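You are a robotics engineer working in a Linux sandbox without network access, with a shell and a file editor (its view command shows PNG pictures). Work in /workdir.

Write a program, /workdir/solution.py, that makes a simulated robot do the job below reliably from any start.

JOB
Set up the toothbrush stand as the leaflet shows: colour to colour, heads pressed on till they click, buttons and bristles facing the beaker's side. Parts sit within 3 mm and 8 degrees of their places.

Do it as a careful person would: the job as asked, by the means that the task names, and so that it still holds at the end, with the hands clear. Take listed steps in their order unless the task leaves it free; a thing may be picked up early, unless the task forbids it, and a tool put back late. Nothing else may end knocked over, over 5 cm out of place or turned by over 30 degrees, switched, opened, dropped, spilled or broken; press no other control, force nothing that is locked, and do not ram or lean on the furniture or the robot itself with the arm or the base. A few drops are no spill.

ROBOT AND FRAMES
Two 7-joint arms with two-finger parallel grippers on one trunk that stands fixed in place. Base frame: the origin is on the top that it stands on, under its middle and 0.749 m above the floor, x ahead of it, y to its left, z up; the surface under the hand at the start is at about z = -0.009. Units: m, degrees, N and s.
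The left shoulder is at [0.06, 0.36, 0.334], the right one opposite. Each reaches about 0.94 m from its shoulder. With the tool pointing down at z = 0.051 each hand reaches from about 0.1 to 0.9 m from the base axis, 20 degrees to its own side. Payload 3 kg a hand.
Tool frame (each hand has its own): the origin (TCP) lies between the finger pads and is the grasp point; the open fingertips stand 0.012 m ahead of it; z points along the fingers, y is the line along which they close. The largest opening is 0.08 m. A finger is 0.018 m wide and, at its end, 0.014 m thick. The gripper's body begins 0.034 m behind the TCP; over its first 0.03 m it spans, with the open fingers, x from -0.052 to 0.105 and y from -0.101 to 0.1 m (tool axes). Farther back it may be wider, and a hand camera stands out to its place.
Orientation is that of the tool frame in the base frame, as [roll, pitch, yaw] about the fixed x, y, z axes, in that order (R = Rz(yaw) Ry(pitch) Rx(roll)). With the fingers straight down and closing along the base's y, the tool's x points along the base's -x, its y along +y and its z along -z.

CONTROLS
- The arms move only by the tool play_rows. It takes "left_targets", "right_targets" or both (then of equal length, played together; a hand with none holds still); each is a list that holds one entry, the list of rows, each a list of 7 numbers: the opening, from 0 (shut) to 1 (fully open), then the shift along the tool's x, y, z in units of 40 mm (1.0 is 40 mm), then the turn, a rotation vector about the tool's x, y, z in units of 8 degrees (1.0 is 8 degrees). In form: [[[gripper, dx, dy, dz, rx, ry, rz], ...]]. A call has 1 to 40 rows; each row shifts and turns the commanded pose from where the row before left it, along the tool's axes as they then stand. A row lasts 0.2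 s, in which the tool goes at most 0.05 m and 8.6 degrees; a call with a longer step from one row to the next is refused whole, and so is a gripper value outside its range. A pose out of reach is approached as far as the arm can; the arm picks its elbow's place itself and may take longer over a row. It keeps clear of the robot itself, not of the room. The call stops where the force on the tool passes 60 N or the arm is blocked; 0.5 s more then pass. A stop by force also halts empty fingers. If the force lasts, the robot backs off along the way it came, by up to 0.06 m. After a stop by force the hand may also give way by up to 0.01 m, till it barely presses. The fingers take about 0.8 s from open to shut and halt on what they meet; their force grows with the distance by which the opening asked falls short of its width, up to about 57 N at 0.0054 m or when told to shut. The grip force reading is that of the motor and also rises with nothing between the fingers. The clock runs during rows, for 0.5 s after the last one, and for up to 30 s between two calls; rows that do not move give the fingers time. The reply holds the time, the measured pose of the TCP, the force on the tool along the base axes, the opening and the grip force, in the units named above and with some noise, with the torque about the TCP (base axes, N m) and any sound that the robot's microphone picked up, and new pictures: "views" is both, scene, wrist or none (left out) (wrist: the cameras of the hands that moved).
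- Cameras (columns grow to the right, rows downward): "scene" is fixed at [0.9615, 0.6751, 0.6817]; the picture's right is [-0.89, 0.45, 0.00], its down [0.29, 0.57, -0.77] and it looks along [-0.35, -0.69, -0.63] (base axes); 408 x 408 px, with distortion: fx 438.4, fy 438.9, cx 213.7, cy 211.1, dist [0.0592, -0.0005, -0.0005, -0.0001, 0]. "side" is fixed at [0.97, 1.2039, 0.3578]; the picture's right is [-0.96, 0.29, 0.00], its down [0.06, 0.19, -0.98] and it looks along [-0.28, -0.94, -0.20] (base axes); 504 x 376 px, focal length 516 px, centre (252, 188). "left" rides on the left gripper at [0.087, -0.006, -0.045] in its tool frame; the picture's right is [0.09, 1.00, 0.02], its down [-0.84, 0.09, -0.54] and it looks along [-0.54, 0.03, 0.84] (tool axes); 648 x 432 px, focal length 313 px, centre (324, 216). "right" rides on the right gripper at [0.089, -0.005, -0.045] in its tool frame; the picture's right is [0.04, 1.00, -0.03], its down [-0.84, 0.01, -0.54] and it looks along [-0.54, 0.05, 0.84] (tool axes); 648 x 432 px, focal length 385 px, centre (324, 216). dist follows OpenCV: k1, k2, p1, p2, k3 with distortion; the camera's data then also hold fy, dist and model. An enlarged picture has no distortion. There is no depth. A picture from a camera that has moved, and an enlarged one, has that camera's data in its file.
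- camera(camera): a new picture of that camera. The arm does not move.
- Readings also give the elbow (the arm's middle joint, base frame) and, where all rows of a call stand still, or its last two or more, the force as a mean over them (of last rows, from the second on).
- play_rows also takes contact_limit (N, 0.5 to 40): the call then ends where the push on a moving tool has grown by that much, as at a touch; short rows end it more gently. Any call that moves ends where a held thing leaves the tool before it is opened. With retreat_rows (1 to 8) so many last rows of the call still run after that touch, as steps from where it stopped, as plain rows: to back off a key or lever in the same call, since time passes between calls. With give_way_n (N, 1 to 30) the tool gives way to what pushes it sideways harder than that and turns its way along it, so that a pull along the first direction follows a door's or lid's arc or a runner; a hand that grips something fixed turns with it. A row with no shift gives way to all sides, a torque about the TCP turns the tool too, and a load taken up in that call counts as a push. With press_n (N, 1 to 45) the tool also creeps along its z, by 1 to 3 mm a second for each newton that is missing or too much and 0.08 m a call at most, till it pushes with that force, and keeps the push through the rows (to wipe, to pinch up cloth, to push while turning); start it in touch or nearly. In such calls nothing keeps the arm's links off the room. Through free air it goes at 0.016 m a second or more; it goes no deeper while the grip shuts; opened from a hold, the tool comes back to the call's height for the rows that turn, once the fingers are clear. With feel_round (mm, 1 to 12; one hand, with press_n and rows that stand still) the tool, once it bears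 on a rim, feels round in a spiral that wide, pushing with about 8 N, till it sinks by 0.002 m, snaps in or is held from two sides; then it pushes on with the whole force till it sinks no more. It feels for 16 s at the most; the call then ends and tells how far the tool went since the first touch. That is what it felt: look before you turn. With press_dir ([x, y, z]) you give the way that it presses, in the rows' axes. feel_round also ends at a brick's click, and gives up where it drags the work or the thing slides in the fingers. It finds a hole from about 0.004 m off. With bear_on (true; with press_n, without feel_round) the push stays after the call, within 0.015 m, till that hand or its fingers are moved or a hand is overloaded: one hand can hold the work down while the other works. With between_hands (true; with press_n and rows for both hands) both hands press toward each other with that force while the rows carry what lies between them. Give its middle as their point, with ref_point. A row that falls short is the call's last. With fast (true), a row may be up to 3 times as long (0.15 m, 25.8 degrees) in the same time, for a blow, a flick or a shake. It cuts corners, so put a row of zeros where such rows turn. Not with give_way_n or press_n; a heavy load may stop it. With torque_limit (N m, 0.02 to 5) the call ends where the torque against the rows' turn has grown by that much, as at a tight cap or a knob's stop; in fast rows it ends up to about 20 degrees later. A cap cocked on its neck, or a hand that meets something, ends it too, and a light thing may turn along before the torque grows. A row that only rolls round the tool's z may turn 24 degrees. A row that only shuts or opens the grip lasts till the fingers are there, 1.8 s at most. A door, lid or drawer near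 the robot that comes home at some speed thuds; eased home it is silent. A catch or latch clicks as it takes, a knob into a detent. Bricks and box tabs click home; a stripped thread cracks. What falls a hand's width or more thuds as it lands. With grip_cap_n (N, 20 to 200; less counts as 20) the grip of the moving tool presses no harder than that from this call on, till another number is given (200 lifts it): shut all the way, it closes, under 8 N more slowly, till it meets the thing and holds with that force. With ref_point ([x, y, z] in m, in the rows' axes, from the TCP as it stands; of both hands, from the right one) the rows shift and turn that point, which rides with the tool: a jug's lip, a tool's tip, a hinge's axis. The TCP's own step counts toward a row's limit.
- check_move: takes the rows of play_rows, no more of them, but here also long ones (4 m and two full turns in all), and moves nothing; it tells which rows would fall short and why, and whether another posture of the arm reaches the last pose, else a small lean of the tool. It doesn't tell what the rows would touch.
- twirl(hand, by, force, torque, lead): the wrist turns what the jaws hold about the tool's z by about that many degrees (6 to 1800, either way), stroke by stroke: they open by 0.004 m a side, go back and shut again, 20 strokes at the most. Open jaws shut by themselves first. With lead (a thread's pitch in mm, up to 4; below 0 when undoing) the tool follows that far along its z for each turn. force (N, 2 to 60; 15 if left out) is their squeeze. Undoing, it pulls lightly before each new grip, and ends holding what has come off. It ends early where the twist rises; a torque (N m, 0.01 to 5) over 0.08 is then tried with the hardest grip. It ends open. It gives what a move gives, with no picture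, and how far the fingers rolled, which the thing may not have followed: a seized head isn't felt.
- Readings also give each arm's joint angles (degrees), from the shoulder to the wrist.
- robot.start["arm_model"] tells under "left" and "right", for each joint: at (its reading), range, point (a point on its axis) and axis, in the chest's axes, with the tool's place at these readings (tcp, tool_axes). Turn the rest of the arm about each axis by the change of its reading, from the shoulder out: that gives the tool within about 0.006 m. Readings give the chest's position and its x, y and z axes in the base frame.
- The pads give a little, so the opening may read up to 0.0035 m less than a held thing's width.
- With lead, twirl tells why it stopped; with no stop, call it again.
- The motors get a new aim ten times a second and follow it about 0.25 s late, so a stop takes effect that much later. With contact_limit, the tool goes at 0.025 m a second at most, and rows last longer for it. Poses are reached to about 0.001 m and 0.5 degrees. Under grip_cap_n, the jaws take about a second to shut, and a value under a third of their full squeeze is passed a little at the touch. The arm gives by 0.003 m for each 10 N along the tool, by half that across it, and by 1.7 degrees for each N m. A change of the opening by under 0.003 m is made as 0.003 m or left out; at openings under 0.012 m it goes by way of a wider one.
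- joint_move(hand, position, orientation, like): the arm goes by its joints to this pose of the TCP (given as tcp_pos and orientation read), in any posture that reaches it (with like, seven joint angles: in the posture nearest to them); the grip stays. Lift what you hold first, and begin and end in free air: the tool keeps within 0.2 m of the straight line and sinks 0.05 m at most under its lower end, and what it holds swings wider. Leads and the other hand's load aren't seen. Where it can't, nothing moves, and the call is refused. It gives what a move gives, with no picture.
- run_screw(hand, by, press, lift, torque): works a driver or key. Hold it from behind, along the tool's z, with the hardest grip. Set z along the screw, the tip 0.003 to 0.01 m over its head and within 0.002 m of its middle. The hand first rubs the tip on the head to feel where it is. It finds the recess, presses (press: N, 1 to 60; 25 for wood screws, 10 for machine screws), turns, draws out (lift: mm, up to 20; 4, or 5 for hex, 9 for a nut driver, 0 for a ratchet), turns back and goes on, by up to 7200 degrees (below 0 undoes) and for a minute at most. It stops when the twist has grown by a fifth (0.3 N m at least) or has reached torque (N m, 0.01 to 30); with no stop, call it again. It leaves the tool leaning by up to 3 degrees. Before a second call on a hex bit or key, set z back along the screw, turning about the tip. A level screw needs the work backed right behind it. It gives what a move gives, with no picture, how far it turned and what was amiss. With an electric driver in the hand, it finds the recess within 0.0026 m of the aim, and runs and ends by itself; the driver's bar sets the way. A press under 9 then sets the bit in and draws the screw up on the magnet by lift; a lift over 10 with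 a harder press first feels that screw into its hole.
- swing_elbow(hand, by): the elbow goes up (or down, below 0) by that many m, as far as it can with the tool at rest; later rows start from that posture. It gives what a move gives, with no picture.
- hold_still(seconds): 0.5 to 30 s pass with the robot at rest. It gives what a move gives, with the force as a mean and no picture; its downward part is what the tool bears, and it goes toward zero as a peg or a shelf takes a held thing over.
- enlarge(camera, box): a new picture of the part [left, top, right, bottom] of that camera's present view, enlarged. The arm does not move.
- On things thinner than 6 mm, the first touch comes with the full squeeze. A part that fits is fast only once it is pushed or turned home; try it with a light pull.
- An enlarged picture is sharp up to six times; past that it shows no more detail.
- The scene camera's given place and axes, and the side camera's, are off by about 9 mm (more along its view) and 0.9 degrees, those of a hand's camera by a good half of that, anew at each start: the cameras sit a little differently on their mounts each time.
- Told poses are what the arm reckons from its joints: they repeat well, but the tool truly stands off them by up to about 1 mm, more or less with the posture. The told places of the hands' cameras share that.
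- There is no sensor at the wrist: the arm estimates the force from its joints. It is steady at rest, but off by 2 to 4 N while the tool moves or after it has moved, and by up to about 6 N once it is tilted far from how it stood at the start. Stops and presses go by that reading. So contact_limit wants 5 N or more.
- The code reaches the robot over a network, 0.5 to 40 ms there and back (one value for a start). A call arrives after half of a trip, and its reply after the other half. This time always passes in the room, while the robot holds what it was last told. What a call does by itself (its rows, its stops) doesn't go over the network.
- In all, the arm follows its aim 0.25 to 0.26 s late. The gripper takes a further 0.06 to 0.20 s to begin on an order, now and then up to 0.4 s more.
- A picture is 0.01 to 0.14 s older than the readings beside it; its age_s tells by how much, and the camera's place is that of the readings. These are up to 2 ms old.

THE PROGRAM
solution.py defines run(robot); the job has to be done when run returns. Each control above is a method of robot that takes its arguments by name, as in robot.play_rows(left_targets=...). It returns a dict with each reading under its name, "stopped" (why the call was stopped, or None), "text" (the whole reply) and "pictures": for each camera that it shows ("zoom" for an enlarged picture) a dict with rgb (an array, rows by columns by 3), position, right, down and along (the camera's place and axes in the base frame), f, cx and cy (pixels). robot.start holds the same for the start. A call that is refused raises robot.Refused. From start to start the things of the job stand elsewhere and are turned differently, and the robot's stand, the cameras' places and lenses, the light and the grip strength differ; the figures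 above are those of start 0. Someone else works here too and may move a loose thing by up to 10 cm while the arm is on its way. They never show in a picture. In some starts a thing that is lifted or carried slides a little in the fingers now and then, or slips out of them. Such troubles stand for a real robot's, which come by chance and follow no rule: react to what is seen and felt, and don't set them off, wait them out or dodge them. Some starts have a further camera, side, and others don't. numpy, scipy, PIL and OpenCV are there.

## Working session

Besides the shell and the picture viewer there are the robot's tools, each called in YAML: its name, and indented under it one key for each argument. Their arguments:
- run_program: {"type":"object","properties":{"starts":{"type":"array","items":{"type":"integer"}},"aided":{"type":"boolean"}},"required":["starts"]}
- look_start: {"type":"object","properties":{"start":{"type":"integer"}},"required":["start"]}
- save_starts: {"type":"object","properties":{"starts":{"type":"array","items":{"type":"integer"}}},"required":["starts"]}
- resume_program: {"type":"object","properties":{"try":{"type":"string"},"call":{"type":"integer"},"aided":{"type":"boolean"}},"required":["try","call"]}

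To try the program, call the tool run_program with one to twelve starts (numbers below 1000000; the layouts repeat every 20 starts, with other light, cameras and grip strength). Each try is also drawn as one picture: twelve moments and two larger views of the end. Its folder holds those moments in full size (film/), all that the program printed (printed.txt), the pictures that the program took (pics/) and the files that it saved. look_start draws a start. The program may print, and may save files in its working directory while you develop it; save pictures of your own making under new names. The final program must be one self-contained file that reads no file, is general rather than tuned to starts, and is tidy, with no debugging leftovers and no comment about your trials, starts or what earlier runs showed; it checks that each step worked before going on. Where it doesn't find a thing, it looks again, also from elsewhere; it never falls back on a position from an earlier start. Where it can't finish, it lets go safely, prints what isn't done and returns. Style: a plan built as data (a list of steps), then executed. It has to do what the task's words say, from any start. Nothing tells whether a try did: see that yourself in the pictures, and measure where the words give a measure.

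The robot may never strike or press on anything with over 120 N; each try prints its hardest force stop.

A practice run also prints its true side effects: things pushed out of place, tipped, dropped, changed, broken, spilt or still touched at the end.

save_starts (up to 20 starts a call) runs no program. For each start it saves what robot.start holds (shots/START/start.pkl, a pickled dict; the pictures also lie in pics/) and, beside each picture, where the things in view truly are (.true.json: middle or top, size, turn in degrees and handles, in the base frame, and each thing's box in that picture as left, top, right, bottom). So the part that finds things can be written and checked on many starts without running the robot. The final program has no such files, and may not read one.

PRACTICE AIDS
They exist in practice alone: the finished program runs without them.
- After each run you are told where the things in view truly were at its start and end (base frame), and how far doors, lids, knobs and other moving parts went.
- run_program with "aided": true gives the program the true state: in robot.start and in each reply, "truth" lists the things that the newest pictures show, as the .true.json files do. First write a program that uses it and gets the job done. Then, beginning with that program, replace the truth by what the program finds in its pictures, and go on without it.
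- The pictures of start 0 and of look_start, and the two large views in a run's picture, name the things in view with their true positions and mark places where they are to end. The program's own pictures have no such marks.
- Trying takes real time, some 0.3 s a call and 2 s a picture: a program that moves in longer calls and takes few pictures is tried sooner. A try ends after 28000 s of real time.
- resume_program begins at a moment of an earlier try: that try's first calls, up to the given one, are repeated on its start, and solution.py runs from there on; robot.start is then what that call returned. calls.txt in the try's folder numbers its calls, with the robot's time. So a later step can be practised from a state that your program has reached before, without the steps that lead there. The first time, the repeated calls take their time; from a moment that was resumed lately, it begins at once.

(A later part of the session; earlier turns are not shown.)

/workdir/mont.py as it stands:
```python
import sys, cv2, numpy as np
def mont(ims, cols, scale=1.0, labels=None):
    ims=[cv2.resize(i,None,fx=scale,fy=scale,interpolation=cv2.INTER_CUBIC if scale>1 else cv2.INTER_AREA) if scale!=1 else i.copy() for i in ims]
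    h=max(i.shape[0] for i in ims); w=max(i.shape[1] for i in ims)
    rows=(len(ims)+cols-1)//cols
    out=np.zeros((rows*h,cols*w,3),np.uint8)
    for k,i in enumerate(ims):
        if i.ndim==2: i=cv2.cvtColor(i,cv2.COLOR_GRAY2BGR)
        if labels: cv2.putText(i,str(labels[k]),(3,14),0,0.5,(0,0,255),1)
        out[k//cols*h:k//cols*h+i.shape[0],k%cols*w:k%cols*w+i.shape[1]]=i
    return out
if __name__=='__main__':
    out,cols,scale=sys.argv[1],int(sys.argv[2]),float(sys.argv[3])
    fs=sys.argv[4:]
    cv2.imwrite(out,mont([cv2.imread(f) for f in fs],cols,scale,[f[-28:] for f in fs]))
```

```bash
cd /workdir && cat src/40_hand.py src/50_plan.py
```

```text
# ---------------------------------------------------------------- arms

TOOL_DOWN = frame(axes=np.diag([-1.0, 1.0, -1.0]))
FULL_OPENING = 0.08
FINGERTIP = 0.012


class Hand:
    """One arm with its gripper and camera."""

    def __init__(self, robot, name):
        self.robot, self.name = robot, name
        self.side = 1 if name == "left" else -1
        self.shoulder = np.add(robot.start["chest position"], robot.start["arm_model"][name]["point"][0])
        self.read(robot.start)
        self.aim, self.opening = self.pose, self.width
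        picture = robot.start["pictures"].get(name) or robot.camera(camera=name)["pictures"][name]
        first = View(picture)
        self.mount, self.f, self.size = inverse(self.pose) @ first.told, first.f, first.size
        self.correction = np.eye(4)
        self.load = self.held = self.release = None

    def read(self, reply):
        def own(key):
            return np.array(reply[f"{self.name}_{key}"])

        self.reply = reply
        self.pose = frame(own("tcp_pos"), Rotation.from_euler("xyz", own("orientation"), degrees=True).as_matrix())
        self.force, self.width, self.joints = own("force"), float(own("width")), own("joint angles")

    def posture(self, poses):
        """For tool poses, with the elbow up: the wrist's place, the forearm's direction, the wrist's bend and roll."""
        x, z, tip = (poses[..., :3, i] for i in (0, 2, 3))
        forearm = unit((tip - self.shoulder) * (1, 1, 0)) - 0.3 * UP
        for _ in range(6):
            outward = unit(forearm - z * (forearm * z).sum(-1, keepdims=True))
            wrist = tip - 0.207 * z - 0.088 * outward - self.shoulder
            span = np.clip(np.linalg.norm(wrist, axis=-1, keepdims=True), 0.1, 0.719)
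            at_wrist = np.arccos((span ** 2 + 0.3928 ** 2 - 0.3266 ** 2) / (2 * span * 0.3928))
            rise = np.arcsin(unit(wrist)[..., 2:]) - at_wrist - np.radians(12.1)
            forearm = unit(wrist * (1, 1, 0)) * np.cos(rise) + UP * np.sin(rise)
        bend = np.degrees(np.arctan2((forearm * outward).sum(-1), (forearm * z).sum(-1)))
        roll = np.arctan2((np.cross(outward, x) * z).sum(-1), -(outward * x).sum(-1))
        return wrist + self.shoulder, forearm, bend, wrap(self.side * np.degrees(roll) + 45) - 45

    def strain(self, poses):
        """0 for easy poses, about 1 where the arm comes to the end of its reach or of a joint."""
        wrist, _, bend, roll = self.posture(poses)
        span = np.linalg.norm(wrist - self.shoulder, axis=-1)
        near = distance(poses[..., :2, 3] - 0.207 * poses[..., :2, 2], self.shoulder[:2])
        return np.max([0 * span, (span - 0.62) / 0.08, (0.3 - span) / 0.09, (20 - bend) / 45,
                       (np.abs(roll + 45) - 120) / 35, (0.35 - near) / 0.075], 0)

    def path(self, targets, step=0.045, swing=8.0):
        """Poses in short steps along straight lines through the targets, rolling the way the wrist has room."""
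        poses, roll = [self.aim], self.joints[6]
        for target in targets:
            start = poses[-1]
            change = inverse(start) @ target
            lean = unit(np.cross(UP, change[:3, 2])) * angle_between(UP, change[:3, 2])
            new_roll = self.posture(target)[3]
            expected = self.side * (roll - new_roll)
            twist = turn_of(turn(*-lean) @ change)[2]
            if abs(twist) > 10:
                twist = expected + wrap(twist - expected)
            count = int(max(np.linalg.norm(change[:3, 3]) / step, np.hypot(np.linalg.norm(lean), twist) / swing)) + 1
            poses += [start @ shift(*t * change[:3, 3]) @ turn(*t * lean) @ turn(z=t * twist)
                      for t in np.arange(1, count + 1) / count]
            roll = new_roll
        return poses

    def rows(self, poses):
        changes = [inverse(a) @ b for a, b in zip(poses, poses[1:])]
        grip = np.clip(self.opening / FULL_OPENING, 0, 1)
        rows = [np.r_[grip, c[:3, 3] / 0.04, turn_of(c) / 8].tolist() for c in changes]
        return {f"{self.name}_targets": [rows]}

    def reaches(self, *targets):
        poses = self.path(targets, 0.1, 25)
        try:
            reply = self.robot.check_move(**self.rows(poses[:-1:len(poses) // 40 + 1] + poses[-1:]))
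        except self.robot.Refused:
            return False
        return "fall short" not in reply["text"]

    def play(self, poses, **options):
        """Follows the poses; returns why the arm stopped early, if it did."""
        for first in range(0, len(poses) - 1, 40):
            batch = poses[first:first + 41]
            try:
                self.read(self.robot.play_rows(**self.rows(batch), **options))
            except self.robot.Refused as refusal:
                raise Setback(f"the {self.name} arm refused a move: {refusal}") from refusal
            self.aim = self.pose if self.reply["stopped"] else batch[-1]
            if self.reply["stopped"]:
                return self.reply["stopped"]
        return None

    def move(self, *targets, step=0.045):
        """Moves through free air and comes to rest."""
        for _ in range(3):
            stopped = self.play(self.path(targets + targets[-1:] * 2, step))
            if stopped:
                raise Setback(f"the {self.name} arm {stopped}")
            miss = inverse(self.aim) @ self.pose
            if np.linalg.norm(miss[:3, 3]) < 3 * MM and np.linalg.norm(turn_of(miss)) < 1.5:
                self.aim = self.aim @ nudge(0.3 * np.r_[miss[:3, 3], turn_of(miss)])
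                return
            note("resync", miss[:3, 3] * 1e3, turn_of(miss), self.joints)
            self.aim, targets = self.pose, targets[-1:]
            if np.linalg.norm(miss[:3, 3]) > 0.04:
                break
        raise Setback(f"the {self.name} arm fell short")

    def unwind(self, target):
        """Goes to the target by the joints, in a posture like the one at the start."""
        orientation = Rotation.from_matrix(target[:3, :3]).as_euler("xyz", degrees=True)
        self.read(self.robot.joint_move(hand=self.name, position=target[:3, 3].tolist(), orientation=orientation.tolist(),
                                        like=list(self.robot.start[f"{self.name}_joint angles"])))
        self.aim = self.pose

    def feel(self, target, step=0.003):
        """Moves straight toward the target till something is met; returns how far short of it that was."""
        start = self.aim
        way = unit(target[:3, 3] - start[:3, 3])
        if not self.play(self.path([target], step), contact_limit=6.5):
            return 0.0
        short = (target[:3, 3] - self.pose[:3, 3]) @ way
        self.aim = shift(*-short * way) @ target
        return short

    def press(self, force, seconds):
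        """Pushes along the fingers with a force; returns what was heard."""
        self.play([self.aim] * int(seconds * 5 + 1), press_n=force)
        self.aim = self.aim @ shift(z=(inverse(self.aim) @ self.pose)[2, 3])
        return self.reply.get("heard") or ""

    def set_jaws(self, opening, **options):
        self.opening = opening
        return self.play([self.aim] * 3, **options)

    def camera_pose(self, pose=None):
        return (self.pose if pose is None else pose) @ self.mount @ self.correction

    def facing(self, target, distance, bearing, dip):
        """The tool pose from which the camera looks at the target along a bearing, dipping below the level."""
        eye = self.camera_pose(np.eye(4))
        pose = turn(z=bearing) @ turn(y=dip - 90 + angle_between(eye[:3, 2], UP)) @ TOOL_DOWN
        return shift(*target - carry(pose @ eye, (0, 0, distance))) @ pose

    def picture(self, points=None, margin=0.0):
        """A picture enlarged so that it just holds the points and a margin round them."""
        low, span = np.zeros(2), self.size
        if points is not None:
            seen = carry(inverse(self.camera_pose()), np.reshape(points, (-1, 3)))
            depth = np.maximum(seen[:, 2:], 0.02)
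            pixels = self.size / 2 + self.f * seen[:, :2] / depth
            first = np.clip((pixels - self.f * margin / depth).min(0), 0, self.size)
            last = np.clip((pixels + self.f * margin / depth).max(0), 0, self.size)
            span = np.ceil(self.size * max(1 / 6, *(last - first) / self.size))
            low = np.clip(np.round((first + last - span) / 2), 0, self.size - span)
        reply = self.robot.enlarge(camera=self.name, box=[int(v) for v in (*low, *low + span)])
        fingers = [carry(self.pose, corners_of(box + [[-MM], [MM]])) for box in hand_boxes(self.width)[:6]]
        return View(reply["pictures"]["zoom"], self.correction, fingers)


# ---------------------------------------------------------------- grasps and routes

Grasp = namedtuple("Grasp", "cost hand part hold opening")

# The turns about its axis after which a part looks the same, and the force to hold it with.
SYMMETRY = {"handle": 360, "ring": 15, "head": 360, "beaker": 15, "tube": 180}
SQUEEZE = {"handle": 200, "ring": 200, "head": 200, "beaker": 22, "tube": 20}
HOVER = 0.06


def gaps(poses, points, boxes):
    """For each tool pose, how far the nearest point stays from the boxes; below zero if it is inside."""
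    reach = np.abs(boxes).max() + 0.06
    points = points[np.all((points > poses[:, :3, 3].min(0) - reach) & (points < poses[:, :3, 3].max(0) + reach), 1)]
    middle, half = np.mean(boxes, 1)[..., None], np.diff(boxes, axis=1)[:, 0, :, None] / 2
    low, high = np.min(boxes, (0, 1)) - 0.04, np.max(boxes, (0, 1)) + 0.04
    found = []
    for pose in poses:
        local = (points - pose[:3, 3]) @ pose[:3, :3]
        local = local[np.all((local > low) & (local < high), 1)].T.copy()
        found.append((np.abs(local - middle) - half).max(1).min(initial=0.04))
    return np.array(found)


def crowding(gap, wanted, least):
    """The cost of a gap: nothing from the wanted width on, endless under the least."""
    return np.where(gap < least, np.inf, 4 * (np.maximum(wanted - gap, 0) / (wanted - least)) ** 2)


class Planner:
    """Chooses grasps, places, viewpoints and routes that keep the arms clear of the scene."""

    def __init__(self, scene, hands, reaches):
        self.scene, self.hands, self.reaches = scene, hands, reaches
        self.failed = []

    def arm_gaps(self, hand, poses):
        """How far the wrist and forearm stay from the table and the things on it."""
        wrist, forearm = hand.posture(poses)[:2]
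        tree = cKDTree(np.r_[self.scene.things(hand.load), self.scene.ledges()][::3])
        return np.min([tree.query(wrist)[0] - 0.08, tree.query(wrist - 0.14 * forearm)[0] - 0.08,
                       wrist[:, 2] - self.scene.table - 0.08], 0)

    def arm_cost(self, hand, poses):
        strain = np.max([hand.strain(shift(z=z) @ poses) for z in (0, 0.08, 0.16)], 0)
        return np.where(strain > 1.1, np.inf, 1.5 * strain ** 2) + crowding(self.arm_gaps(hand, poses), 0.025, 0.0)

    def room_cost(self, poses, opening, things):
        """The cost of the hand's nearness to things, ledges and the ground."""
        boxes = hand_boxes(opening)
        corners = np.concatenate([corners_of(box) for box in boxes[6:]])
        corners = np.array([carry(pose, corners) for pose in poses])
        return (crowding(gaps(poses, things, boxes), 8 * MM, 1.2 * MM)
                + crowding(gaps(poses, self.scene.ledges(), boxes), 4 * MM, 0.8 * MM)
                + crowding((corners[..., 2] - self.scene.ground(corners)).min(1), 9 * MM, 2 * MM))

    def sight_cost(self, hand, poses, points, things):
        """The cost of things that stand between the hand's camera and a point."""
        eyes = (poses @ hand.mount)[:, None, :3, 3]
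        lines = eyes + np.linspace(0, 0.85, 30)[:, None] * (np.reshape(points, (-1, 1, 3)) - eyes)
        return 2 * ramp(cKDTree(things).query(lines, distance_upper_bound=0.02)[0].min(1), 0.016, 0.004)

    def holds(self, part):
        """Ways to hold a part: triples (cost, the tool's pose in the part's frame, opening)."""
        scale, kind = self.scene.scale, part.kind
        if part.tilt() > 45:
            top = heading(part.pose[2, :2])
            heights = {"handle": (70, 95), "ring": (4.5,), "head": (46,), "beaker": (50,), "tube": (55, 95)}[kind]
            options = [(abs(lean - 65) / 25, z * scale, top + flip, 0, lean * sign)
                       for z in heights for lean in (45, 55, 65, 72, 80, 90) for flip, sign in ((0, 1), (180, -1))]
        else:
            z = {"handle": 147 * scale - 29.5 * MM, "ring": 4.5 * scale, "head": 56.4 * scale - 7 * MM,
                 "beaker": 60 * scale, "tube": 124 * scale - 20 * MM}[kind]
            leans = {"ring": (0, -12, 12, -24, 24, -35, 35), "beaker": (0, -12, 12), "tube": (0, -15, 15)}.get(kind, (0,))
            shifts = {"ring": (-5.5, -3, 3, 5.5), "head": (-4, 4)}.get(kind, ())
            slants = [(0, lean) for lean in leans] + [(x * MM, 0) for x in shifts]
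            turns = np.arange(0.0, 360, 90 if kind == "tube" else 15)
            if SYMMETRY[kind] < 90 and self.scene.trays:
                tray = min(self.scene.trays, key=lambda tray: distance(tray[:3, 3], part.pose[:3, 3]))
                turns += heading((inverse(part.pose) @ tray)[:3, 0])
            options = [(abs(lean) / 20 + abs(x) * 150 + (kind == "handle") * abs(np.sin(np.radians(2 * a))), z, a, x, lean)
                       for a in turns for x, lean in slants]
        skin, floor, found = part.shape.skin * scale, self.scene.skin(part)[:, 2].min(), []
        for cost, z, a, x, lean in options:
            hold = shift(z=z) @ turn(z=a) @ shift(x) @ turn(y=lean) @ TOOL_DOWN
            local = carry(inverse(hold), skin)
            width = 2 * np.abs(local[(np.abs(local[:, 0]) < 11 * MM) & (local[:, 2] < 13 * MM), 1]).max()
            boxes = hand_boxes(width + 7 * MM)
            tips = carry(part.pose @ hold, np.r_[corners_of(boxes[0]), corners_of(boxes[3])])
            hold = shift(*max(floor + 1.5 * MM - tips[:, 2].min(), 0) * part.pose[2, :3]) @ hold
            if self.thickness(part, inverse(hold)) > 0 and gaps(hold[None], skin, boxes[6:])[0] > 2 * MM:
                found += [(cost, hold, width + 7 * MM), (cost + 1.5, hold, width + 3.5 * MM)]
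        return found

    def thickness(self, part, held):
        """How thick a part is between the pads."""
        local = carry(held, part.shape.skin * self.scene.scale)
        between = local[(np.abs(local[:, 0]) < 8 * MM) & (np.abs(local[:, 2] - 3 * MM) < 7.5 * MM), 1]
        return np.ptp(between) if len(between) else 0.0

    def seats(self, part):
        return np.array([self.scene.seat(part) @ turn(z=a) for a in range(0, 360, SYMMETRY[part.kind])])

    def spots(self, part):
        """Poses in which a part could be stood on the bare table, well away from everything."""
        spots = self.scene.spots
        for points, room in ((self.scene.things(part), 0.11), (self.scene.ledges(), 0.04)):
            spots = spots[cKDTree(points[:, :2]).query(spots[:, :2])[0] > room]
        spots = spots[self.scene.ground(spots) == self.scene.table]
        return np.reshape([shift(*spot) @ turn(z=a) for spot in spots for a in range(0, 360, 30)], (-1, 4, 4))

    def goal(self, hand, part, hold, opening, goals):
        """The easiest of the goals for a part held in that way, with its cost."""
        poses = goals @ hold
        way = 2 * distance(goals[:, :3, 3], part.pose[:3, 3])
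        way += np.abs(hand.posture(poses)[3] - hand.posture(part.pose @ hold)[3]) / 400
        best = np.argsort(way + 1.5 * hand.strain(poses) ** 2)[:40]
        carrier = self.scene.parts.get(("handle", part.colour)), self.scene.parts.get(("ring", part.colour))
        things = self.scene.things(part, *[other for other in carrier if other and other.seated])
        cost = (way[best] + self.arm_cost(hand, poses[best]) + self.room_cost(poses[best], opening, things)
                + self.sight_cost(hand, shift(z=0.04) @ poses[best], goals[best, :3, 3] + 0.03 * UP, things))
        return cost.min(), goals[best[np.argmin(cost)]]

    def grasp(self, part, goals, hands=None, without=()):
        """The best way to take a part to one of the goals, or None."""
        holds = self.holds(part)
        if not holds or not len(goals):
            return None
        things = self.scene.things(part, *without)
        things = things[distance(things, part.pose[:3, 3]) < 0.4]
        costs, poses, openings = (np.array(v) for v in zip(*holds))
        poses = part.pose @ poses
        for opening in np.unique(openings.round(4)):
            alike = openings.round(4) == opening
            costs[alike] += self.room_cost(poses[alike], opening, things)
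        for failed in self.failed:
            costs += 1.5 * (turns_between(poses, failed) < 10) * (distance(poses[:, :3, 3], failed[:3, 3]) < 0.01)
        options = []
        for hand in hands or self.hands:
            own = (costs + self.arm_cost(hand, poses) + 3 * max(0.0, -hand.side * part.pose[1, 3])
                   + self.sight_cost(hand, poses @ shift(z=-HOVER), self.scene.middle(part), things))
            if hands:
                own += turns_between(poses, hand.aim) > 10
            options += [Grasp(cost, hand, part, *hold[1:]) for cost, hold in zip(own, holds)]
        best = None
        for option in sorted(options, key=lambda option: option.cost):
            if option.cost >= (best.cost - 0.6 if best else np.inf):
                break
            cost, goal = self.goal(option.hand, part, option.hold, option.opening, goals)
            route = [shift(z=z) @ pose @ option.hold for pose in (part.pose, goal) for z in (0.15, 0, 0.15)]
            if option.cost + cost < (best.cost if best else np.inf) and self.reaches(option.hand, route):
                best = option._replace(cost=option.cost + cost)
        return best

    def blockers(self, part, goals):
        """The fewest loose parts that have to go before a part can be taken."""
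        blockers = [other for other in self.scene.known(part) if not other.seated]
        blockers.sort(key=lambda other: distance(self.scene.skin(other)[:, :2], self.scene.middle(part)[:2]).min())
        del blockers[6:]
        if not self.grasp(part, goals, without=blockers):
            return []
        for other in blockers[::-1]:
            if self.grasp(part, goals, without=[one for one in blockers if one is not other]):
                blockers.remove(other)
        return blockers

    def route(self, hand, target):
        """A way to the target that bends round the shoulder and rises just high enough to clear everything."""
        boxes = hand_boxes(max(hand.width, hand.opening))
        if hand.load:
            skin = self.scene.skin(hand.load, hand.held)
            boxes = np.r_[boxes, [[skin.min(0), skin.max(0)]]]
        corners = np.concatenate([corners_of(box) for box in boxes])
        points = np.r_[self.scene.things(hand.load), self.scene.ledges()]
        radius = min(0.45, *[distance(pose[:2, 3], hand.shoulder[:2]) for pose in (hand.aim, target)])
        for level in min(hand.aim[2, 3], target[2, 3]) + np.arange(0, 0.4, 0.02):
            ends = [shift(z=max(level - pose[2, 3], 0)) @ pose for pose in (hand.aim, target)]
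            across = np.array(hand.path(ends, 0.035)[len(hand.path(ends[:1], 0.035)) - 1:])
            outward = across[:, :2, 3] - hand.shoulder[:2]
            across[:, :2, 3] += unit(outward) * np.maximum(radius - distance(outward, 0), 0)[:, None]
            lowest = min(carry(pose, corners)[:, 2].min() for pose in across)
            if min(gaps(across, points, boxes).min(), lowest - self.scene.table) > 0.025 and self.arm_gaps(hand, across).min() > 0:
                break
        return [ends[0], *across, ends[1], target]
```

```bash
cd /workdir && head -c 29000 src/60_job.py
```

```text
# ---------------------------------------------------------------- the job

Step = namedtuple("Step", "action kind colour", defaults=(None, None))

PLAN = ([Step("measure_stand"), Step("survey")]
        + [Step("fit", "handle", colour) for colour in COLOURS] + [Step("inspect", "handle")]
        + [Step("fit", "ring", colour) for colour in COLOURS]
        + [Step("fit", "head", colour) for colour in COLOURS]
        + [Step("fit", "beaker"), Step("fit", "tube"), Step("inspect")])
ATTEMPTS = 12

# Viewpoints: the bearing from the arm's own direction, the dip below the level and the distance.
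STAND_VIEWS = ((80, 55, 0.34), (20, 85, 0.5), (-50, 50, 0.42), (-110, 55, 0.34), (0, 62, 0.28))
SEARCH_VIEWS = ((-165, 58, 0.42), (-80, 58, 0.42), (70, 58, 0.42), (-5, 70, 0.42))


class Job:
    """Carries out the plan's steps."""

    def __init__(self, robot):
        self.hands = [Hand(robot, "left"), Hand(robot, "right")]
        self.parts = {(step.kind, step.colour): Part(step.kind, step.colour) for step in PLAN if step.action == "fit"}
        self.scene = self.planner = self.attempted = None
        self.troubles = Setback, robot.Refused, np.linalg.LinAlgError
        self.overviews, self.finished, self.searches = [], set(), 0

    # Moving about

    def route(self, hand, target):
        if self.planner:
            return self.planner.route(hand, target)
        level = max(hand.aim[2, 3], target[2, 3], 0.3)
        return [shift(z=level - pose[2, 3]) @ pose for pose in (hand.aim, target)] + [target]

    def travel(self, hand, target):
        if not hand.reaches(*self.route(hand, target)):
            note("detour", hand.joints)
            self.park(hand)
        hand.move(*self.route(hand, target))

    def park(self, hand):
        """Takes the hand up and to its side, with the arm in an easy posture."""
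        place = shift(0.45, 0.47 * hand.side, 0.43) @ TOOL_DOWN
        if distance(hand.aim[:3, 3], place[:3, 3]) < 0.01:
            return
        route = self.route(hand, place)
        if hand.reaches(*route):
            hand.move(*route)
        else:
            with suppress(Setback):
                hand.move(shift(z=max(0.3 - hand.aim[2, 3], 0)) @ hand.aim)
        if distance(hand.aim[:3, 3], place[:3, 3]) > 0.01 or np.abs(hand.joints[[2, 4]]).max() > 45:
            note("unwind", hand.joints)
            hand.unwind(place)

    def use(self, hand):
        """Makes room for one hand to work."""
        for other in self.hands:
            if other is not hand:
                self.park(other)

    def reaches(self, hand, route):
        self.use(hand)
        return hand.reaches(*route)

    def nearest_hand(self, place):
        return min(self.hands, key=lambda hand: abs(distance(hand.shoulder[:2], place[:2]) - 0.45))

    def face(self, hand, target, bearing, dip, reach):
        """Points the camera at a target from about that side, as far as the arm finds it easy."""
        changes = grid(range(-180, 180, 15), (-15, -8, 0, 8, 15), (0, 0.06, 0.12))
        poses = np.array([hand.facing(target, reach + r, bearing + b, dip + d) for b, d, r in changes])
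        cost = np.abs(changes) @ (1 / 40, 1 / 15, 10) + 3 * hand.strain(poses) ** 2 + 50 * (poses[:, 2, 3] < 0.2)
        if self.planner:
            cost += 50 * (self.planner.arm_gaps(hand, poses) < 0.02)
        hand.opening = FULL_OPENING
        for pose in poses[np.argsort(cost)[:40]]:
            clear = not self.scene or gaps(pose[None], self.scene.things(), hand_boxes(FULL_OPENING))[0] > 0.03
            route = clear and self.route(hand, pose)
            if route and hand.reaches(*route):
                return hand.move(*route)
        raise Setback(f"the {hand.name} arm finds no viewpoint")

    def look_round(self, hand, target, viewpoints, *framing):
        self.use(hand)
        views = []
        for bearing, dip, reach in viewpoints:
            self.face(hand, target, heading(target - hand.shoulder) + bearing * hand.side, dip, reach)
            views.append(hand.picture(*framing))
        return views

    # Finding things

    def measure_stand(self, step, attempt):
        """Finds the stand, and uses it to learn the parts' size and how the cameras sit."""
        self.overviews = []
        for hand in self.hands:
            place = np.array([0.46 + 0.05 * (attempt % 3 - (attempt > 0)), 0.24 * hand.side, 0])
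            self.travel(hand, hand.facing(place, 0.56, -12 * attempt * hand.side, 82))
            self.overviews.append(hand.picture())
        found = find_stand(self.overviews, 0.022)
        if not found:
            raise Setback("the stand is not in sight")
        (stand, scale), sightings, touches = found, [], []
        for hand in self.hands:
            viewpoints = [(bearing + 7 * attempt, dip, reach) for bearing, dip, reach in STAND_VIEWS]
            views = self.look_round(hand, stand[:3, 3], viewpoints, carry(stand, border(*STAND_HALF) * scale), 0.02)
            sightings.append(sight_stand(views, stand, scale))
            if len(sightings[-1]) < 4:
                raise Setback("the stand is not seen clearly")
            stand, scale, _ = calibrate(sightings, touches, stand, scale)
            spot = shift(*carry(stand, np.array([25, 5, 0]) * scale) + FINGERTIP * UP) @ TOOL_DOWN
            touches.append(self.touch(hand, spot))
            hand.opening = FULL_OPENING
            hand.move(shift(z=0.05) @ spot)
            sightings[-1] += sight_stand([hand.picture()], stand, scale)
            hand.move(shift(z=0.2) @ spot)
        stand, scale, corrections = calibrate(sightings, touches, stand, scale)
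        for hand, correction, triples, overview in zip(self.hands, corrections, sightings, self.overviews):
            hand.correction = correction
            for view in [overview] + [triple[0] for triple in triples]:
                view.pose = view.told @ correction
        self.scene = Scene(self.parts, stand, scale, [triple[0] for triple in sum(sightings, [])] + self.overviews)
        self.scene.find_leaflet(self.overviews)
        self.scene.find_trays(self.overviews)
        self.planner = Planner(self.scene, self.hands, self.reaches)

    def touch(self, hand, pose):
        """The height at which the fingertips meet a surface, which is expected at that pose."""
        hand.opening = 0.004
        hand.move(shift(z=0.2) @ pose, shift(z=0.01) @ pose)
        for _ in range(3):
            if 0 < hand.feel(shift(z=-0.012) @ pose, 0.002) < 0.016:
                height = hand.pose[2, 3] - FINGERTIP
                hand.move(shift(z=0.01) @ pose)
                return height
        raise Setback("the stand's top is not felt where it was seen")

    def search(self, place, thorough):
        """Looks at a place from four sides, a little differently each time."""
        hand = self.nearest_hand(place)
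        target = np.r_[place[:2], self.scene.table + 0.03]
        self.searches += thorough
        viewpoints = [(bearing + wrap(35 * self.searches, 90), dip, reach) for bearing, dip, reach in SEARCH_VIEWS]
        views = self.look_round(hand, target, viewpoints)
        if not thorough:
            self.overviews += views
            self.scene.find_leaflet(self.overviews)
            self.scene.find_table(self.overviews)
        self.scene.find_trays(views)
        self.scene.search(views, target, hand.picture, thorough)

    def survey(self, step, attempt):
        """Looks over both sides of the stand, and then for whatever is still missing."""
        for side in (-1, 1):
            beside = carry(self.scene.stand, (0, 0.28 * side, 0))
            trays = [tray[:3, 3] for tray in self.scene.trays if distance(tray[:3, 3], beside) < 0.22]
            self.search((trays + [beside])[0], attempt > 0)
        missing = [part for part in self.parts.values() if part.pose is None]
        if missing:
            self.look_for(*missing)

    def look_for(self, *parts):
        """Searches where the parts were last seen, then all over the table; returns whether they were found."""
        places = [carry(self.scene.stand, (0, y, 0)) for y in (0.3, -0.3, 0)]
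        last = parts[0].last
        for place in places if last is None else [last] + sorted(places, key=lambda place: distance(place, last)):
            self.search(place, True)
            if all(part.pose is not None for part in parts):
                return True
        return False

    def look_at(self, hand, part, spread):
        """Measures a part from where the hand is; returns how well it is seen."""
        view = hand.picture(self.scene.skin(part), 0.012)
        self.scene.cover([view], part)
        pose, share = self.scene.fit(part, part.pose, [view], spread, 0.002, 8)
        likeness = self.scene.likeness(part, pose, [view])
        note("look", part, "%.2f %.2f" % (share, likeness), (pose[:3, 3] - part.pose[:3, 3]) * 1e3, turn_of(inverse(part.pose) @ pose))
        if share < 0.5 or likeness < 0.1 or self.scene.turned_away(part, pose, [view]):
            part.lose()
            raise Setback(f"the {part} is not where it was")
        part.pose = pose

    # Handling

    def pick(self, grasp, goals):
        """Takes hold of a part after a last look at it, and lifts it."""
        _, hand, part, hold, opening = grasp
        self.use(hand)
        lean = 4 if part.tilt() > 3 or part.kind == "ring" else 0.5
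        for _ in range(3):
            hand.opening, self.attempted = opening, part.pose @ hold
            self.travel(hand, self.attempted @ shift(z=-HOVER))
            self.look_at(hand, part, [0.002, 0.002, 0.001, lean, lean, 6 if SYMMETRY[part.kind] > 90 else 0.01])
            self.scene.settle(part)
            grasp = self.planner.grasp(part, goals, [hand])
            if not grasp:
                raise Setback(f"there is no room to take the {part}")
            _, _, _, hold, opening = grasp
            if turns_between(part.pose @ hold, hand.aim) < 10:
                break
        hand.opening, pose = opening, part.pose @ hold
        note("pick", part, hand.name, "%.1f" % grasp.cost, pose[:3, 3] * 1e3, "lean %.0f" % angle_between(-pose[:3, 2], UP), "turn %.0f" % heading(hold[:3, 0]), "open %.1f" % (opening * 1e3))
        if turns_between(pose, hand.aim) >= 10:
            self.travel(hand, pose @ shift(z=-HOVER))
        hand.move(pose @ shift(z=-HOVER), pose @ shift(z=-0.045), step=0.008)
        short = hand.feel(pose, 0.005)
        if short > 2.5 * MM and hand.feel(pose) > 2.5 * MM:
            hand.move(pose @ shift(z=-HOVER), step=0.015)
            part.lose()
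            raise Setback(f"something is in the way of the {part}")
        if short:
            hand.move(hand.aim @ shift(z=-MM))
        stopped = hand.set_jaws(0, grip_cap_n=SQUEEZE[part.kind])
        hand.load, hand.held, hand.release = part, inverse(hand.pose) @ part.pose, opening
        hand.held = shift(y=-(hand.held @ hold)[1, 3]) @ hand.held
        thickness = self.planner.thickness(part, inverse(hold))
        note("gripped %.1f of %.1f" % (hand.width * 1e3, thickness * 1e3), "%.1f" % (short * 1e3), stopped or "")
        if stopped or abs(hand.width + 1.3 * MM - thickness) > 3.5 * MM:
            self.let_go(hand)
            part.lose()
            raise Setback(f"the {part} is not between the fingers")
        hand.move(shift(z=0.03) @ hand.aim, step=0.01)

    def let_go(self, hand):
        hand.load.pose = hand.pose @ hand.held
        hand.set_jaws(hand.release)
        hand.load = None
        hand.move(hand.aim @ shift(z=-HOVER), step=0.015)

    def look_in_hand(self, hand, *framed):
        """Measures how the part sits in the fingers; returns the view."""
        part = hand.load
        part.pose = hand.pose @ hand.held
        view = hand.picture(np.concatenate([self.scene.skin(part), *framed]), 0.012)
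        self.scene.cover([view], part)
        spread = [0.0015, 0.0005, 0.002, 1.5, 3, 3 if SYMMETRY[part.kind] > 90 else 0.01]
        pose, share = self.scene.fit(part, part.pose, [view], spread, 0.003, 10, hand.pose @ shift(z=0.005))
        change = inverse(hand.pose) @ pose @ inverse(hand.held)
        note("in hand %.2f" % share, change[:3, 3] * 1e3, turn_of(change), "w %.1f" % (hand.width * 1e3))
        if share < 0.4:
            raise Setback(f"the {part} is not seen in the fingers")
        part.pose, hand.held = pose, inverse(hand.pose) @ pose
        return view

    def look_at_seat(self, view, part):
        """Measures the stand or the handle that is to take a part, in the same view as the part."""
        scene = self.scene
        if part.kind in STATIONS:
            handle = self.parts["handle", part.colour]
            scene.cover([view], handle)
            pose, share = scene.fit(handle, handle.pose, [view], [0.001, 0.001, 0.0004, 0.1, 0.1, 0.1], 0.002, 4)
            note("  handle %.2f" % share, (pose[:3, 3] - handle.pose[:3, 3]) * 1e3)
            if share > 0.45:
                handle.pose = pose
        else:
            view.hide(scene.things())
            pose, share = fit_stand(view, scene.stand, scene.scale, [0.001, 0.001, 1e-5, 1e-3, 1e-3, 0.2], 0.002, 0)
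            note("  stand %.2f" % share, (pose[:3, 3] - scene.stand[:3, 3]) * 1e3)
            if share > 0.5:
                scene.stand = pose

    def lower_into_seat(self, hand):
        """Lines the held part up with its seat and lowers it till it rests there."""
        part, scene = hand.load, self.scene
        travel = (147 - STATIONS[part.kind] if part.kind in STATIONS else DEPTHS[part.kind]) * scene.scale
        entered = travel - 3 * MM if part.kind == "head" else 2.5 * MM
        goal = self.planner.goal(hand, part, inverse(hand.held), hand.release, self.planner.seats(part))[1]
        spin = inverse(scene.seat(part)) @ goal

        def over(height, aside=(0, 0)):
            return shift(*aside, height) @ upright(scene.seat(part)) @ spin @ inverse(hand.held)

        self.travel(hand, over(travel + 0.02))
        for aside in MM * np.array([(0, 0), (0, 0), (1.5, 0), (-1.5, 0), (0, 1.5), (0, -1.5)]):
            mouth = carry(scene.seat(part), circle(0.02 if part.kind in STATIONS else 0.05, -0.015))
            self.look_at_seat(self.look_in_hand(hand, mouth), part)
            hand.move(over(travel + 0.016, aside), over(travel + 0.005, aside), step=0.005)
            for _ in range(2):
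                hand.feel(over(-0.008, aside))
                offset = inverse(scene.seat(part)) @ hand.pose @ hand.held
                note("  lowered", offset[:3, 3] * 1e3, hand.force)
                if offset[2, 3] < entered:
                    return
            hand.move(over(travel + 0.02), step=0.006)
        raise Setback(f"the {part} does not go into its place")

    def press_home(self, hand):
        """Presses a head on; returns whether it clicked."""
        heard = ""
        for force, seconds in ((20, 2), (33, 1.6), (45, 2.4)):
            heard = hand.press(force, seconds)
            if heard:
                break
        for _ in range(0 if heard else 3):
            if not heard and hand.force[2] < 52:
                hand.play(hand.path([hand.aim @ shift(z=0.002)] * 3, 0.001))
                heard = hand.reply.get("heard")
        hand.press(2, 1.6)
        note("  pressed", force, heard, (inverse(self.scene.seat(hand.load)) @ hand.pose @ hand.held)[:3, 3] * 1e3)
        return bool(heard)

    def set_down(self, hand):
        """Stands the held part on a bare place of the table."""
        part = hand.load
        part.pose = hand.pose @ hand.held
        goal = self.planner.goal(hand, part, inverse(hand.held), hand.release, self.planner.spots(part))[1]
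        self.travel(hand, shift(z=0.03) @ goal @ inverse(hand.held))
        try:
            self.look_in_hand(hand)
        finally:
            hand.move(shift(z=0.01) @ goal @ inverse(hand.held), step=0.008)
            hand.feel(shift(z=-0.006) @ goal @ inverse(hand.held), 0.002)
            self.let_go(hand)

    def sits(self, part, pose):
        """Whether a part in that pose is down in its seat, which then centres it, and faces the right way."""
        offset = inverse(self.scene.seat(part)) @ pose
        spin = wrap(heading((inverse(self.scene.stand) @ pose)[:3, 0]), SYMMETRY[part.kind]) * (SYMMETRY[part.kind] > 90)
        tilt = angle_between(pose[:3, 2], UP)
        note("sits", part, offset[:3, 3] * 1e3, "%.1f %.1f" % (spin, tilt))
        return np.hypot(*offset[:2, 3]) < 5 * MM and abs(offset[2, 3]) < 3.5 * MM and abs(spin) < 6 and tilt < 6

    # The steps

    def fit(self, step, attempt):
        """Puts a part in its place."""
        part = self.parts[step.kind, step.colour]
        if part.kind == "head":
            self.choose_head(part)
        if part.pose is None and not self.look_for(part):
            raise Setback(f"the {part} is not found")
        if part.kind != "head" and self.sits(part, part.pose):
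            part.seated = True
            return
        grasp = part.tilt() <= 45 and self.planner.grasp(part, self.planner.seats(part))
        if not grasp:
            self.make_ready(part)
            return
        hand = grasp.hand
        self.pick(grasp, self.planner.seats(part))
        self.lower_into_seat(hand)
        clicked = part.kind == "head" and self.press_home(hand)
        self.let_go(hand)
        if clicked:
            part.pose, part.seated = self.scene.seat(part), True
            return
        part.pose = upright(part.pose)
        self.look_at(hand, part, [0.001, 0.001, 0.001, 0.5, 0.5, 4])
        if part.kind == "head" or not self.sits(part, part.pose):
            raise Setback(f"the {part} does not sit right")
        part.seated = True

    def choose_head(self, part):
        """The heads are all alike: makes the easiest one this step's part."""
        def effort(head):
            grasp = head.tilt() <= 45 and self.planner.grasp(head, self.planner.seats(part))
            on_shaft = distance(head.pose[:3, 3], self.scene.seat(part)[:3, 3]) < 0.03
            return not on_shaft, grasp.cost if grasp else np.inf, head.tilt()

        loose = [other for other in self.scene.known() if other.kind == "head" and not other.seated]
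        if loose:
            part.swap(min(loose, key=effort))

    def make_ready(self, part):
        """Stands a lying part up, or takes away a neighbour that leaves no room for the hand."""
        candidates = [part]
        for other in candidates:
            spots = self.planner.spots(other)
            grasp = self.planner.grasp(other, spots)
            if grasp:
                note("setting aside", other)
                self.pick(grasp, spots)
                self.set_down(grasp.hand)
                other.pose = upright(other.pose)
                self.look_at(grasp.hand, other, [0.002, 0.002, 0.001, 0.5, 0.5, 8])
                return
            candidates += [one for one in self.planner.blockers(other, spots) if one not in candidates]
        part.lose()
        raise Setback(f"there is no way to take the {part}")

    def inspect(self, step, attempt):
        """Looks at the stand from the front and checks the parts that have been put in."""
        scene = self.scene
        target = scene.on_stand((-20, 0, 70))
        hand = self.nearest_hand(target)
        self.use(hand)
        seated = [part for part in scene.known() if part.seated]
        views = []
        for bearing in (150, 210):
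            self.face(hand, target, heading(scene.stand[:3, 0]) + bearing, 48, 0.3)
            views.append(hand.picture(np.concatenate([scene.on_stand(border(*STAND_HALF)), *map(scene.skin, seated)]), 0.01))
        for part in seated:
            scene.cover(views, part)
            showing = scene.shown(part, part.pose, views)
            if showing:
                quality, pose = scene.examine(part, part.pose, showing)
                note("inspect", part, "%.2f" % quality, len(showing), self.sits(part, pose))
                if part.kind in DEPTHS and not scene.carries(part) and (quality < 0.4 or not self.sits(part, pose)):
                    part.lose()
        if not all(part.seated for part in seated):
            raise Setback("a part is out of place")

    def recover(self):
        """Frees both hands and lifts them clear."""
        for hand in self.hands:
            part = hand.load
            if part:
                part.pose = hand.pose @ hand.held
                hand.set_jaws(0)
                if hand.width < 2.5 * MM:
                    hand.load = None
                    part.lose()
            if hand.aim[2, 3] < 0.22:
                hand.move(shift(z=HOVER) @ hand.aim, step=0.015)
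            if hand.load:
                self.set_down(hand)
                part.lose()

    def done(self, step):
        return self.parts[step.kind, step.colour].seated if step.action == "fit" else step in self.finished

    def possible(self, step):
        before = {"ring": "handle", "head": "ring"}.get(step.kind)
        return step is PLAN[0] or self.scene and (not before or self.parts[before, step.colour].seated)

    def execute(self, plan):
        """Always works at the first step that is not done; returns those that could not be done."""
        attempts = Counter()
        while True:
            open_steps = [step for step in plan if not self.done(step)]
            step = next((s for s in open_steps if attempts[s] < ATTEMPTS and self.possible(s)), None)
            if step is None:
                return open_steps
            note("STEP", *step, attempts[step], self.hands[0].reply["clock"], self.hands[1].reply["clock"])
            self.attempted = None
            try:
                getattr(self, step.action)(step, attempts[step])
                self.finished.add(step)
            except self.troubles as setback:
                print(f"Setback: {setback}.")
                note("SETBACK", setback)
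                if self.attempted is not None:
                    self.planner.failed.append(self.attempted)
                with suppress(*self.troubles):
                    self.recover()
            attempts[step] += 1


def run(robot):
    job = Job(robot)
    undone = job.execute(PLAN)
    for hand in job.hands:
        with suppress(Setback):
            job.park(hand)
    for step in undone:
        print("Not done:", *filter(None, step))
    if not undone:
        print("The toothbrush stand is set up.")
```

```bash
cd /workdir && cat dev/harness.py dev/base.py dev/ed.py; ls runs | tail -30; ls dev; nproc; free -g
```

```text
import pickle, time, traceback
np.set_printoptions(precision=1,suppress=True,linewidth=170)
_LOG=open('log.txt','w'); _R=[]
def note(*a):
    print('[%d p%d]'%(_R[0].calls,_R[0].pics) if _R else '',*a,file=_LOG,flush=True)
    if a and a[0] in('STEP','SETBACK','look','pick') or str(a[0]).startswith('in hand'): _compare(a[0])
_NAMES={'handle':'toothbrush handle','ring':'marker ring','head':'brush head','beaker':'rinsing beaker','tube':'travel toothpaste'}
_J=[]; _SAID={}
def _compare(tag):
    T=_R[0].truth; j=_J[0]
    if not T or not j.scene or tag in('STEP','pick'): return
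    for t in T:
        ks=[p for p in j.scene.known() if _NAMES[p.kind]==t['name']]
        if t['name'] not in _NAMES.values(): continue
        d=min([distance(j.scene.middle(p),t['centre']) for p in ks]+[9])
        key=tuple(np.round(t['centre'],2))
        if d>.004 and key not in _SAID: _SAID[key]=1; print('      TRUTH off by %d:'%(d*1e3),t['name'],t['centre'],t['yaw'],t['tilt'],file=_LOG,flush=True)
_LAST={}
def _moves(T):
    j=_J[0]; held=[_NAMES[h.load.kind] for h in j.hands if h.load]
    for h in j.hands:
        if h.load and T:
            p=h.pose@h.held; m=j.scene.middle(h.load,p)+p[:3,0]*1.5e-3*(h.load.kind=='head'); ts=[t for t in T if t['name'] in held]
            if ts:
                t=min(ts,key=lambda t:distance(t['centre'],m)); e=(t['centre']-m)@h.pose[:3,:3]*1e3; y=wrap(t['yaw']-heading(p[:3,1]),SYMMETRY[h.load.kind])*(SYMMETRY[h.load.kind]>90)
                if np.abs(e).max()>2.2 or abs(y)>4 or abs(t['tilt']-angle_between(p[:3,2],UP))>2: note('      TRUTH in hand',e,'yaw %.0f tilt %d'%(y,t['tilt']))
    for name in {t['name'] for t in T or []}:
        now=[t for t in T if t['name']==name]; old=_LAST.setdefault(name,[]); full=4 if name in list(_NAMES.values())[:3] else 1
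        for t in now:
            if any(distance(o['centre'],t['centre'])<.0025 for o in old): continue
            gone=[o for o in old if all(distance(o['centre'],n['centre'])>=.0025 for n in now)]
            if len(old)==full and gone:
                o=min(gone,key=lambda o:distance(o['centre'],t['centre'])); old.remove(o)
                if name not in held and not o.get('held'): note('      TRUTH moved',name,o['centre'],o['yaw'],'->',t['centre'],t['yaw'],t['tilt'])
            old.append(dict(t,held=name in held))
class _Robot:
    def __init__(s,r): s.r=r; s.start=r.start; s.Refused=r.Refused; s.calls=0; s.pics=0; s.truth=None; s.aided='truth' in r.start; s.views=[]
    def __getattr__(s,n):
        def f(**k):
            s.calls+=1; rep=getattr(s.r,n)(**k)
            if rep.get('pictures'): s.pics+=1; s.truth=rep.get('truth'); _moves(s.truth)
            if rep.get('stopped') and 'contact_limit' not in k: note('stopped',rep['stopped'])
            if rep.get('heard'): note('heard',rep['heard'])
            return rep
        return f
_init=Job.__init__
def _init2(self,robot): _init(self,robot); _J.append(self)
Job.__init__=_init2
_pic=Hand.picture
def _pic2(self,*a):
    v=_pic(self,*a); j=_J[0]
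    _R[0].views.append(dict(n=_R[0].pics,hand=self.name,told=v.told,cor=self.correction,f=v.f,centre=v.centre,fingers=v.fingers,pose=self.pose,width=self.width,held=self.held if self.load else None,load=(self.load.kind,self.load.colour) if self.load else None,truth=_R[0].truth,
        parts={k:(p.pose,p.seated,p.hue) for k,p in j.parts.items()},stand=j.scene.stand if j.scene else None))
    return v
Hand.picture=_pic2
def _judge(end):
    T=max(end,key=len); j=_J[0]; S=j.scene; st=[t for t in T if t['name']=='toothbrush stand'][0]; bad=[]; worst=[0,0]
    F=shift(*st['centre'][:2],st['foot_top_z'][1])@turn(z=st['yaw']-90)
    for (k,c),p in j.parts.items():
        place=WELLS[k][:2] if k in WELLS else SOCKETS[S.order.index(c)]
        m=carry(F,S.scale*np.array([place[0]+1.5*(k=='head'),place[1],STATIONS.get(k,0)-DEPTHS.get(k,19.8)+p.shape.height/2]))
        ts=[t for t in T if t['name']==_NAMES[k]]
        if not ts: bad.append(k); continue
        t=ts[COLOURS.index(c)] if len(ts)==4 and k!='head' else min(ts,key=lambda t:distance(t['centre'],m))
        e=distance(t['centre'],m)*1e3; y=abs(wrap(t['yaw']-st['yaw'],SYMMETRY[k]))*(SYMMETRY[k]>90); worst=np.maximum(worst,[e,max(y,min(t['tilt'],180-t['tilt']))])
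        if e>3 or y>6 or t['tilt']>6: bad.append('%s %s y%d t%d'%(p,(t['centre']-m)*1e3,y,t['tilt']))
    note('JUDGE',worst,bad)
_run=run
def run(robot):
    r=_Robot(robot); _R.append(r); t0=time.process_time()
    try: _run(r)
    except Exception: note(traceback.format_exc()); raise
    finally:
        j=_J[0]; end=[]
        if r.aided:
            for cam in('scene','left','right'): end.append(robot.camera(camera=cam)['truth'])
        if end: _judge(end)
        note('END cpu %.0f'%(time.process_time()-t0),[str(p) for p in j.parts.values() if not p.seated])
        pickle.dump(dict(views=r.views,end=end,start=robot.start.get('truth'),hands=[dict(mount=h.mount,shoulder=h.shoulder,correction=h.correction,f=h.f) for h in j.hands],scene={k:v for k,v in vars(j.scene).items() if k!='parts'} if j.scene else None),open('data.pkl','wb'))
import glob,pickle,sys,time,json,os
sys.path.insert(0,'/workdir')
from mont import mont
for _f in sorted(glob.glob('/workdir/src/*.py')): exec(compile(open(_f).read(),_f,'exec'))
np.set_printoptions(precision=2,suppress=True,linewidth=170)
def draw(view,items,scale=1):
    im=cv2.resize(view.rgb[:,:,::-1].copy(),None,fx=scale,fy=scale,interpolation=cv2.INTER_CUBIC)
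    for shape,pose in items:
        _,px,n=outline(view,shape,inverse(view.pose)@pose)
        for p in (px+0.5)*scale-0.5: cv2.circle(im,tuple(np.round(p*8).astype(int)),8,(0,255,0),-1,cv2.LINE_AA,3)
    return im
NOTES=[]
def note(*a): NOTES.append(' '.join(str(x) for x in a))
def mkparts(): return {(k,c):Part(k,c) for k,c in [(k,c) for k in('handle','ring','head') for c in COLOURS]+[('beaker',None),('tube',None)]}
def mkview(l,c=np.eye(4),w=.08): return View(l['pic'],c,[carry(l['pose'],corners_of(b+np.array([[-1],[1]])*MM)) for b in hand_boxes(w)[:6]])
NAMES={'handle':'toothbrush handle','ring':'marker ring','head':'brush head','beaker':'rinsing beaker','tube':'travel toothpaste'}
def errors(S,T):
    o=[]
    for (k,c),p in S.parts.items():
        ts=[t for t in T if t['name']==NAMES[k]]
        if p.pose is None: o.append(f'{p} MISSING'); continue
        m=S.middle(p)+(p.pose[:3,0]*1.5*S.scale if k=='head' else 0)
        t=ts[COLOURS.index(c)] if k in('handle','ring') and len(ts)==4 else min(ts,key=lambda t:np.linalg.norm(m-t['centre']))
        e=(m-t['centre'])*1e3; y=wrap(heading(p.pose[:3,1])-t['yaw'],180 if k=='tube' else 360) if k in('handle','head','tube') else 0
        if np.abs(e).max()>2.2 or abs(y)>8 or abs(p.tilt()-t['tilt'])>5: o.append(f'{p} {e} yaw {y:.0f} tilt {p.tilt():.0f}/{t["tilt"]}')
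    return o
def load(run):
    D=pickle.load(open(f'/workdir/runs/{run}/data.pkl','rb')); fs=sorted(glob.glob(f'/workdir/runs/{run}/pics/*_zoom.png'),key=lambda f:int(os.path.basename(f).split('_')[0]))
    for v,f in zip(D['views'],fs): v['file']=f
    return D
def getview(D,n):
    v=[v for v in D['views'] if v['n']==n][0]
    t=v['told']; pic=dict(rgb=cv2.imread(v['file'])[:,:,::-1].copy(),position=t[:3,3],right=t[:3,0],down=t[:3,1],along=t[:3,2],f=v['f'],cx=v['centre'][0]+.5,cy=v['centre'][1]+.5)
    V=View(pic,v['cor'],v['fingers']); V.info=v; return V
def getscene(D,n):
    v=[v for v in D['views'] if v['n']==n][0]
    S=Scene.__new__(Scene); vars(S).update(D['scene']); S.parts=mkparts()
    for k,(p,s,h) in v['parts'].items(): S.parts[k].pose,S.parts[k].seated,S.parts[k].hue=p,s,h
    if v['stand'] is not None: S.stand=v['stand']
    return S
def overlay(D,n,S=None):
    V=getview(D,n); S=S or getscene(D,n)
    im=draw(V,[(p.shape,p.pose@sized(S.scale)) for p in S.known()]+[(TRAY,t) for t in S.trays])
    cv2.putText(im,str(n),(5,20),0,.7,(0,0,255),2); return im
def sheet(ims,cols,out='/tmp/o.png',w=640):
    ims=[cv2.resize(i,(w,w*i.shape[0]//i.shape[1]),interpolation=cv2.INTER_AREA) for i in ims]
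    h=max(i.shape[0] for i in ims); ims=[cv2.copyMakeBorder(i,0,h-i.shape[0],0,0,0) for i in ims]
    ims+=[0*ims[0]]*(-len(ims)%cols)
    cv2.imwrite(out,np.vstack([np.hstack(ims[i:i+cols]) for i in range(0,len(ims),cols)]))
class FakeRobot:
    class Refused(Exception): pass
    def __init__(s,n=0): s.start=pickle.load(open(f'/workdir/shots/{n}/start.pkl','rb'))
    def check_move(s,**k): return dict(text='ok')
def sub(f,a,b,n=1):
    f='/workdir/src/'+f if not f.startswith('/') else f
    s=open(f).read(); assert s.count(a)==n,(f,a[:60],s.count(a)); open(f,'w').write(s.replace(a,b))
def between(f,a,b,new):
    f='/workdir/src/'+f if not f.startswith('/') else f
    s=open(f).read(); assert s.count(a)==1,(f,a,s.count(a)); i=s.index(a); j=s.index(b,i+1) if b else len(s); open(f,'w').write(s[:i]+new+s[j:])
006_start5
006_start7
007_start20
007_start21
007_start23
007_start24
007_start26
007_start28
007_start29
007_start30
007_start33
007_start35
007_start37
007_start38
008_start20
009_start20
010_start20
011_start20
012_start20
012_start22
012_start25
013_start20
014_start100
014_start101
014_start102
014_start103
014_start104
014_start105
014_start106
014_start109
base.py
cal5.pkl
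cals.pkl
collect.py
ed.py
exp1.py
exp2.py
exp3.py
exp_arm.py
harness.py
lib0.py
src_old
t1.py
t2.py
t3.py
t4.py
t5.py
t6.py
t7.py
t8.py
2
               total        used        free      shared  buff/cache   available
Mem:               3           0           3           0           0           3
Swap:              0           0           0
```

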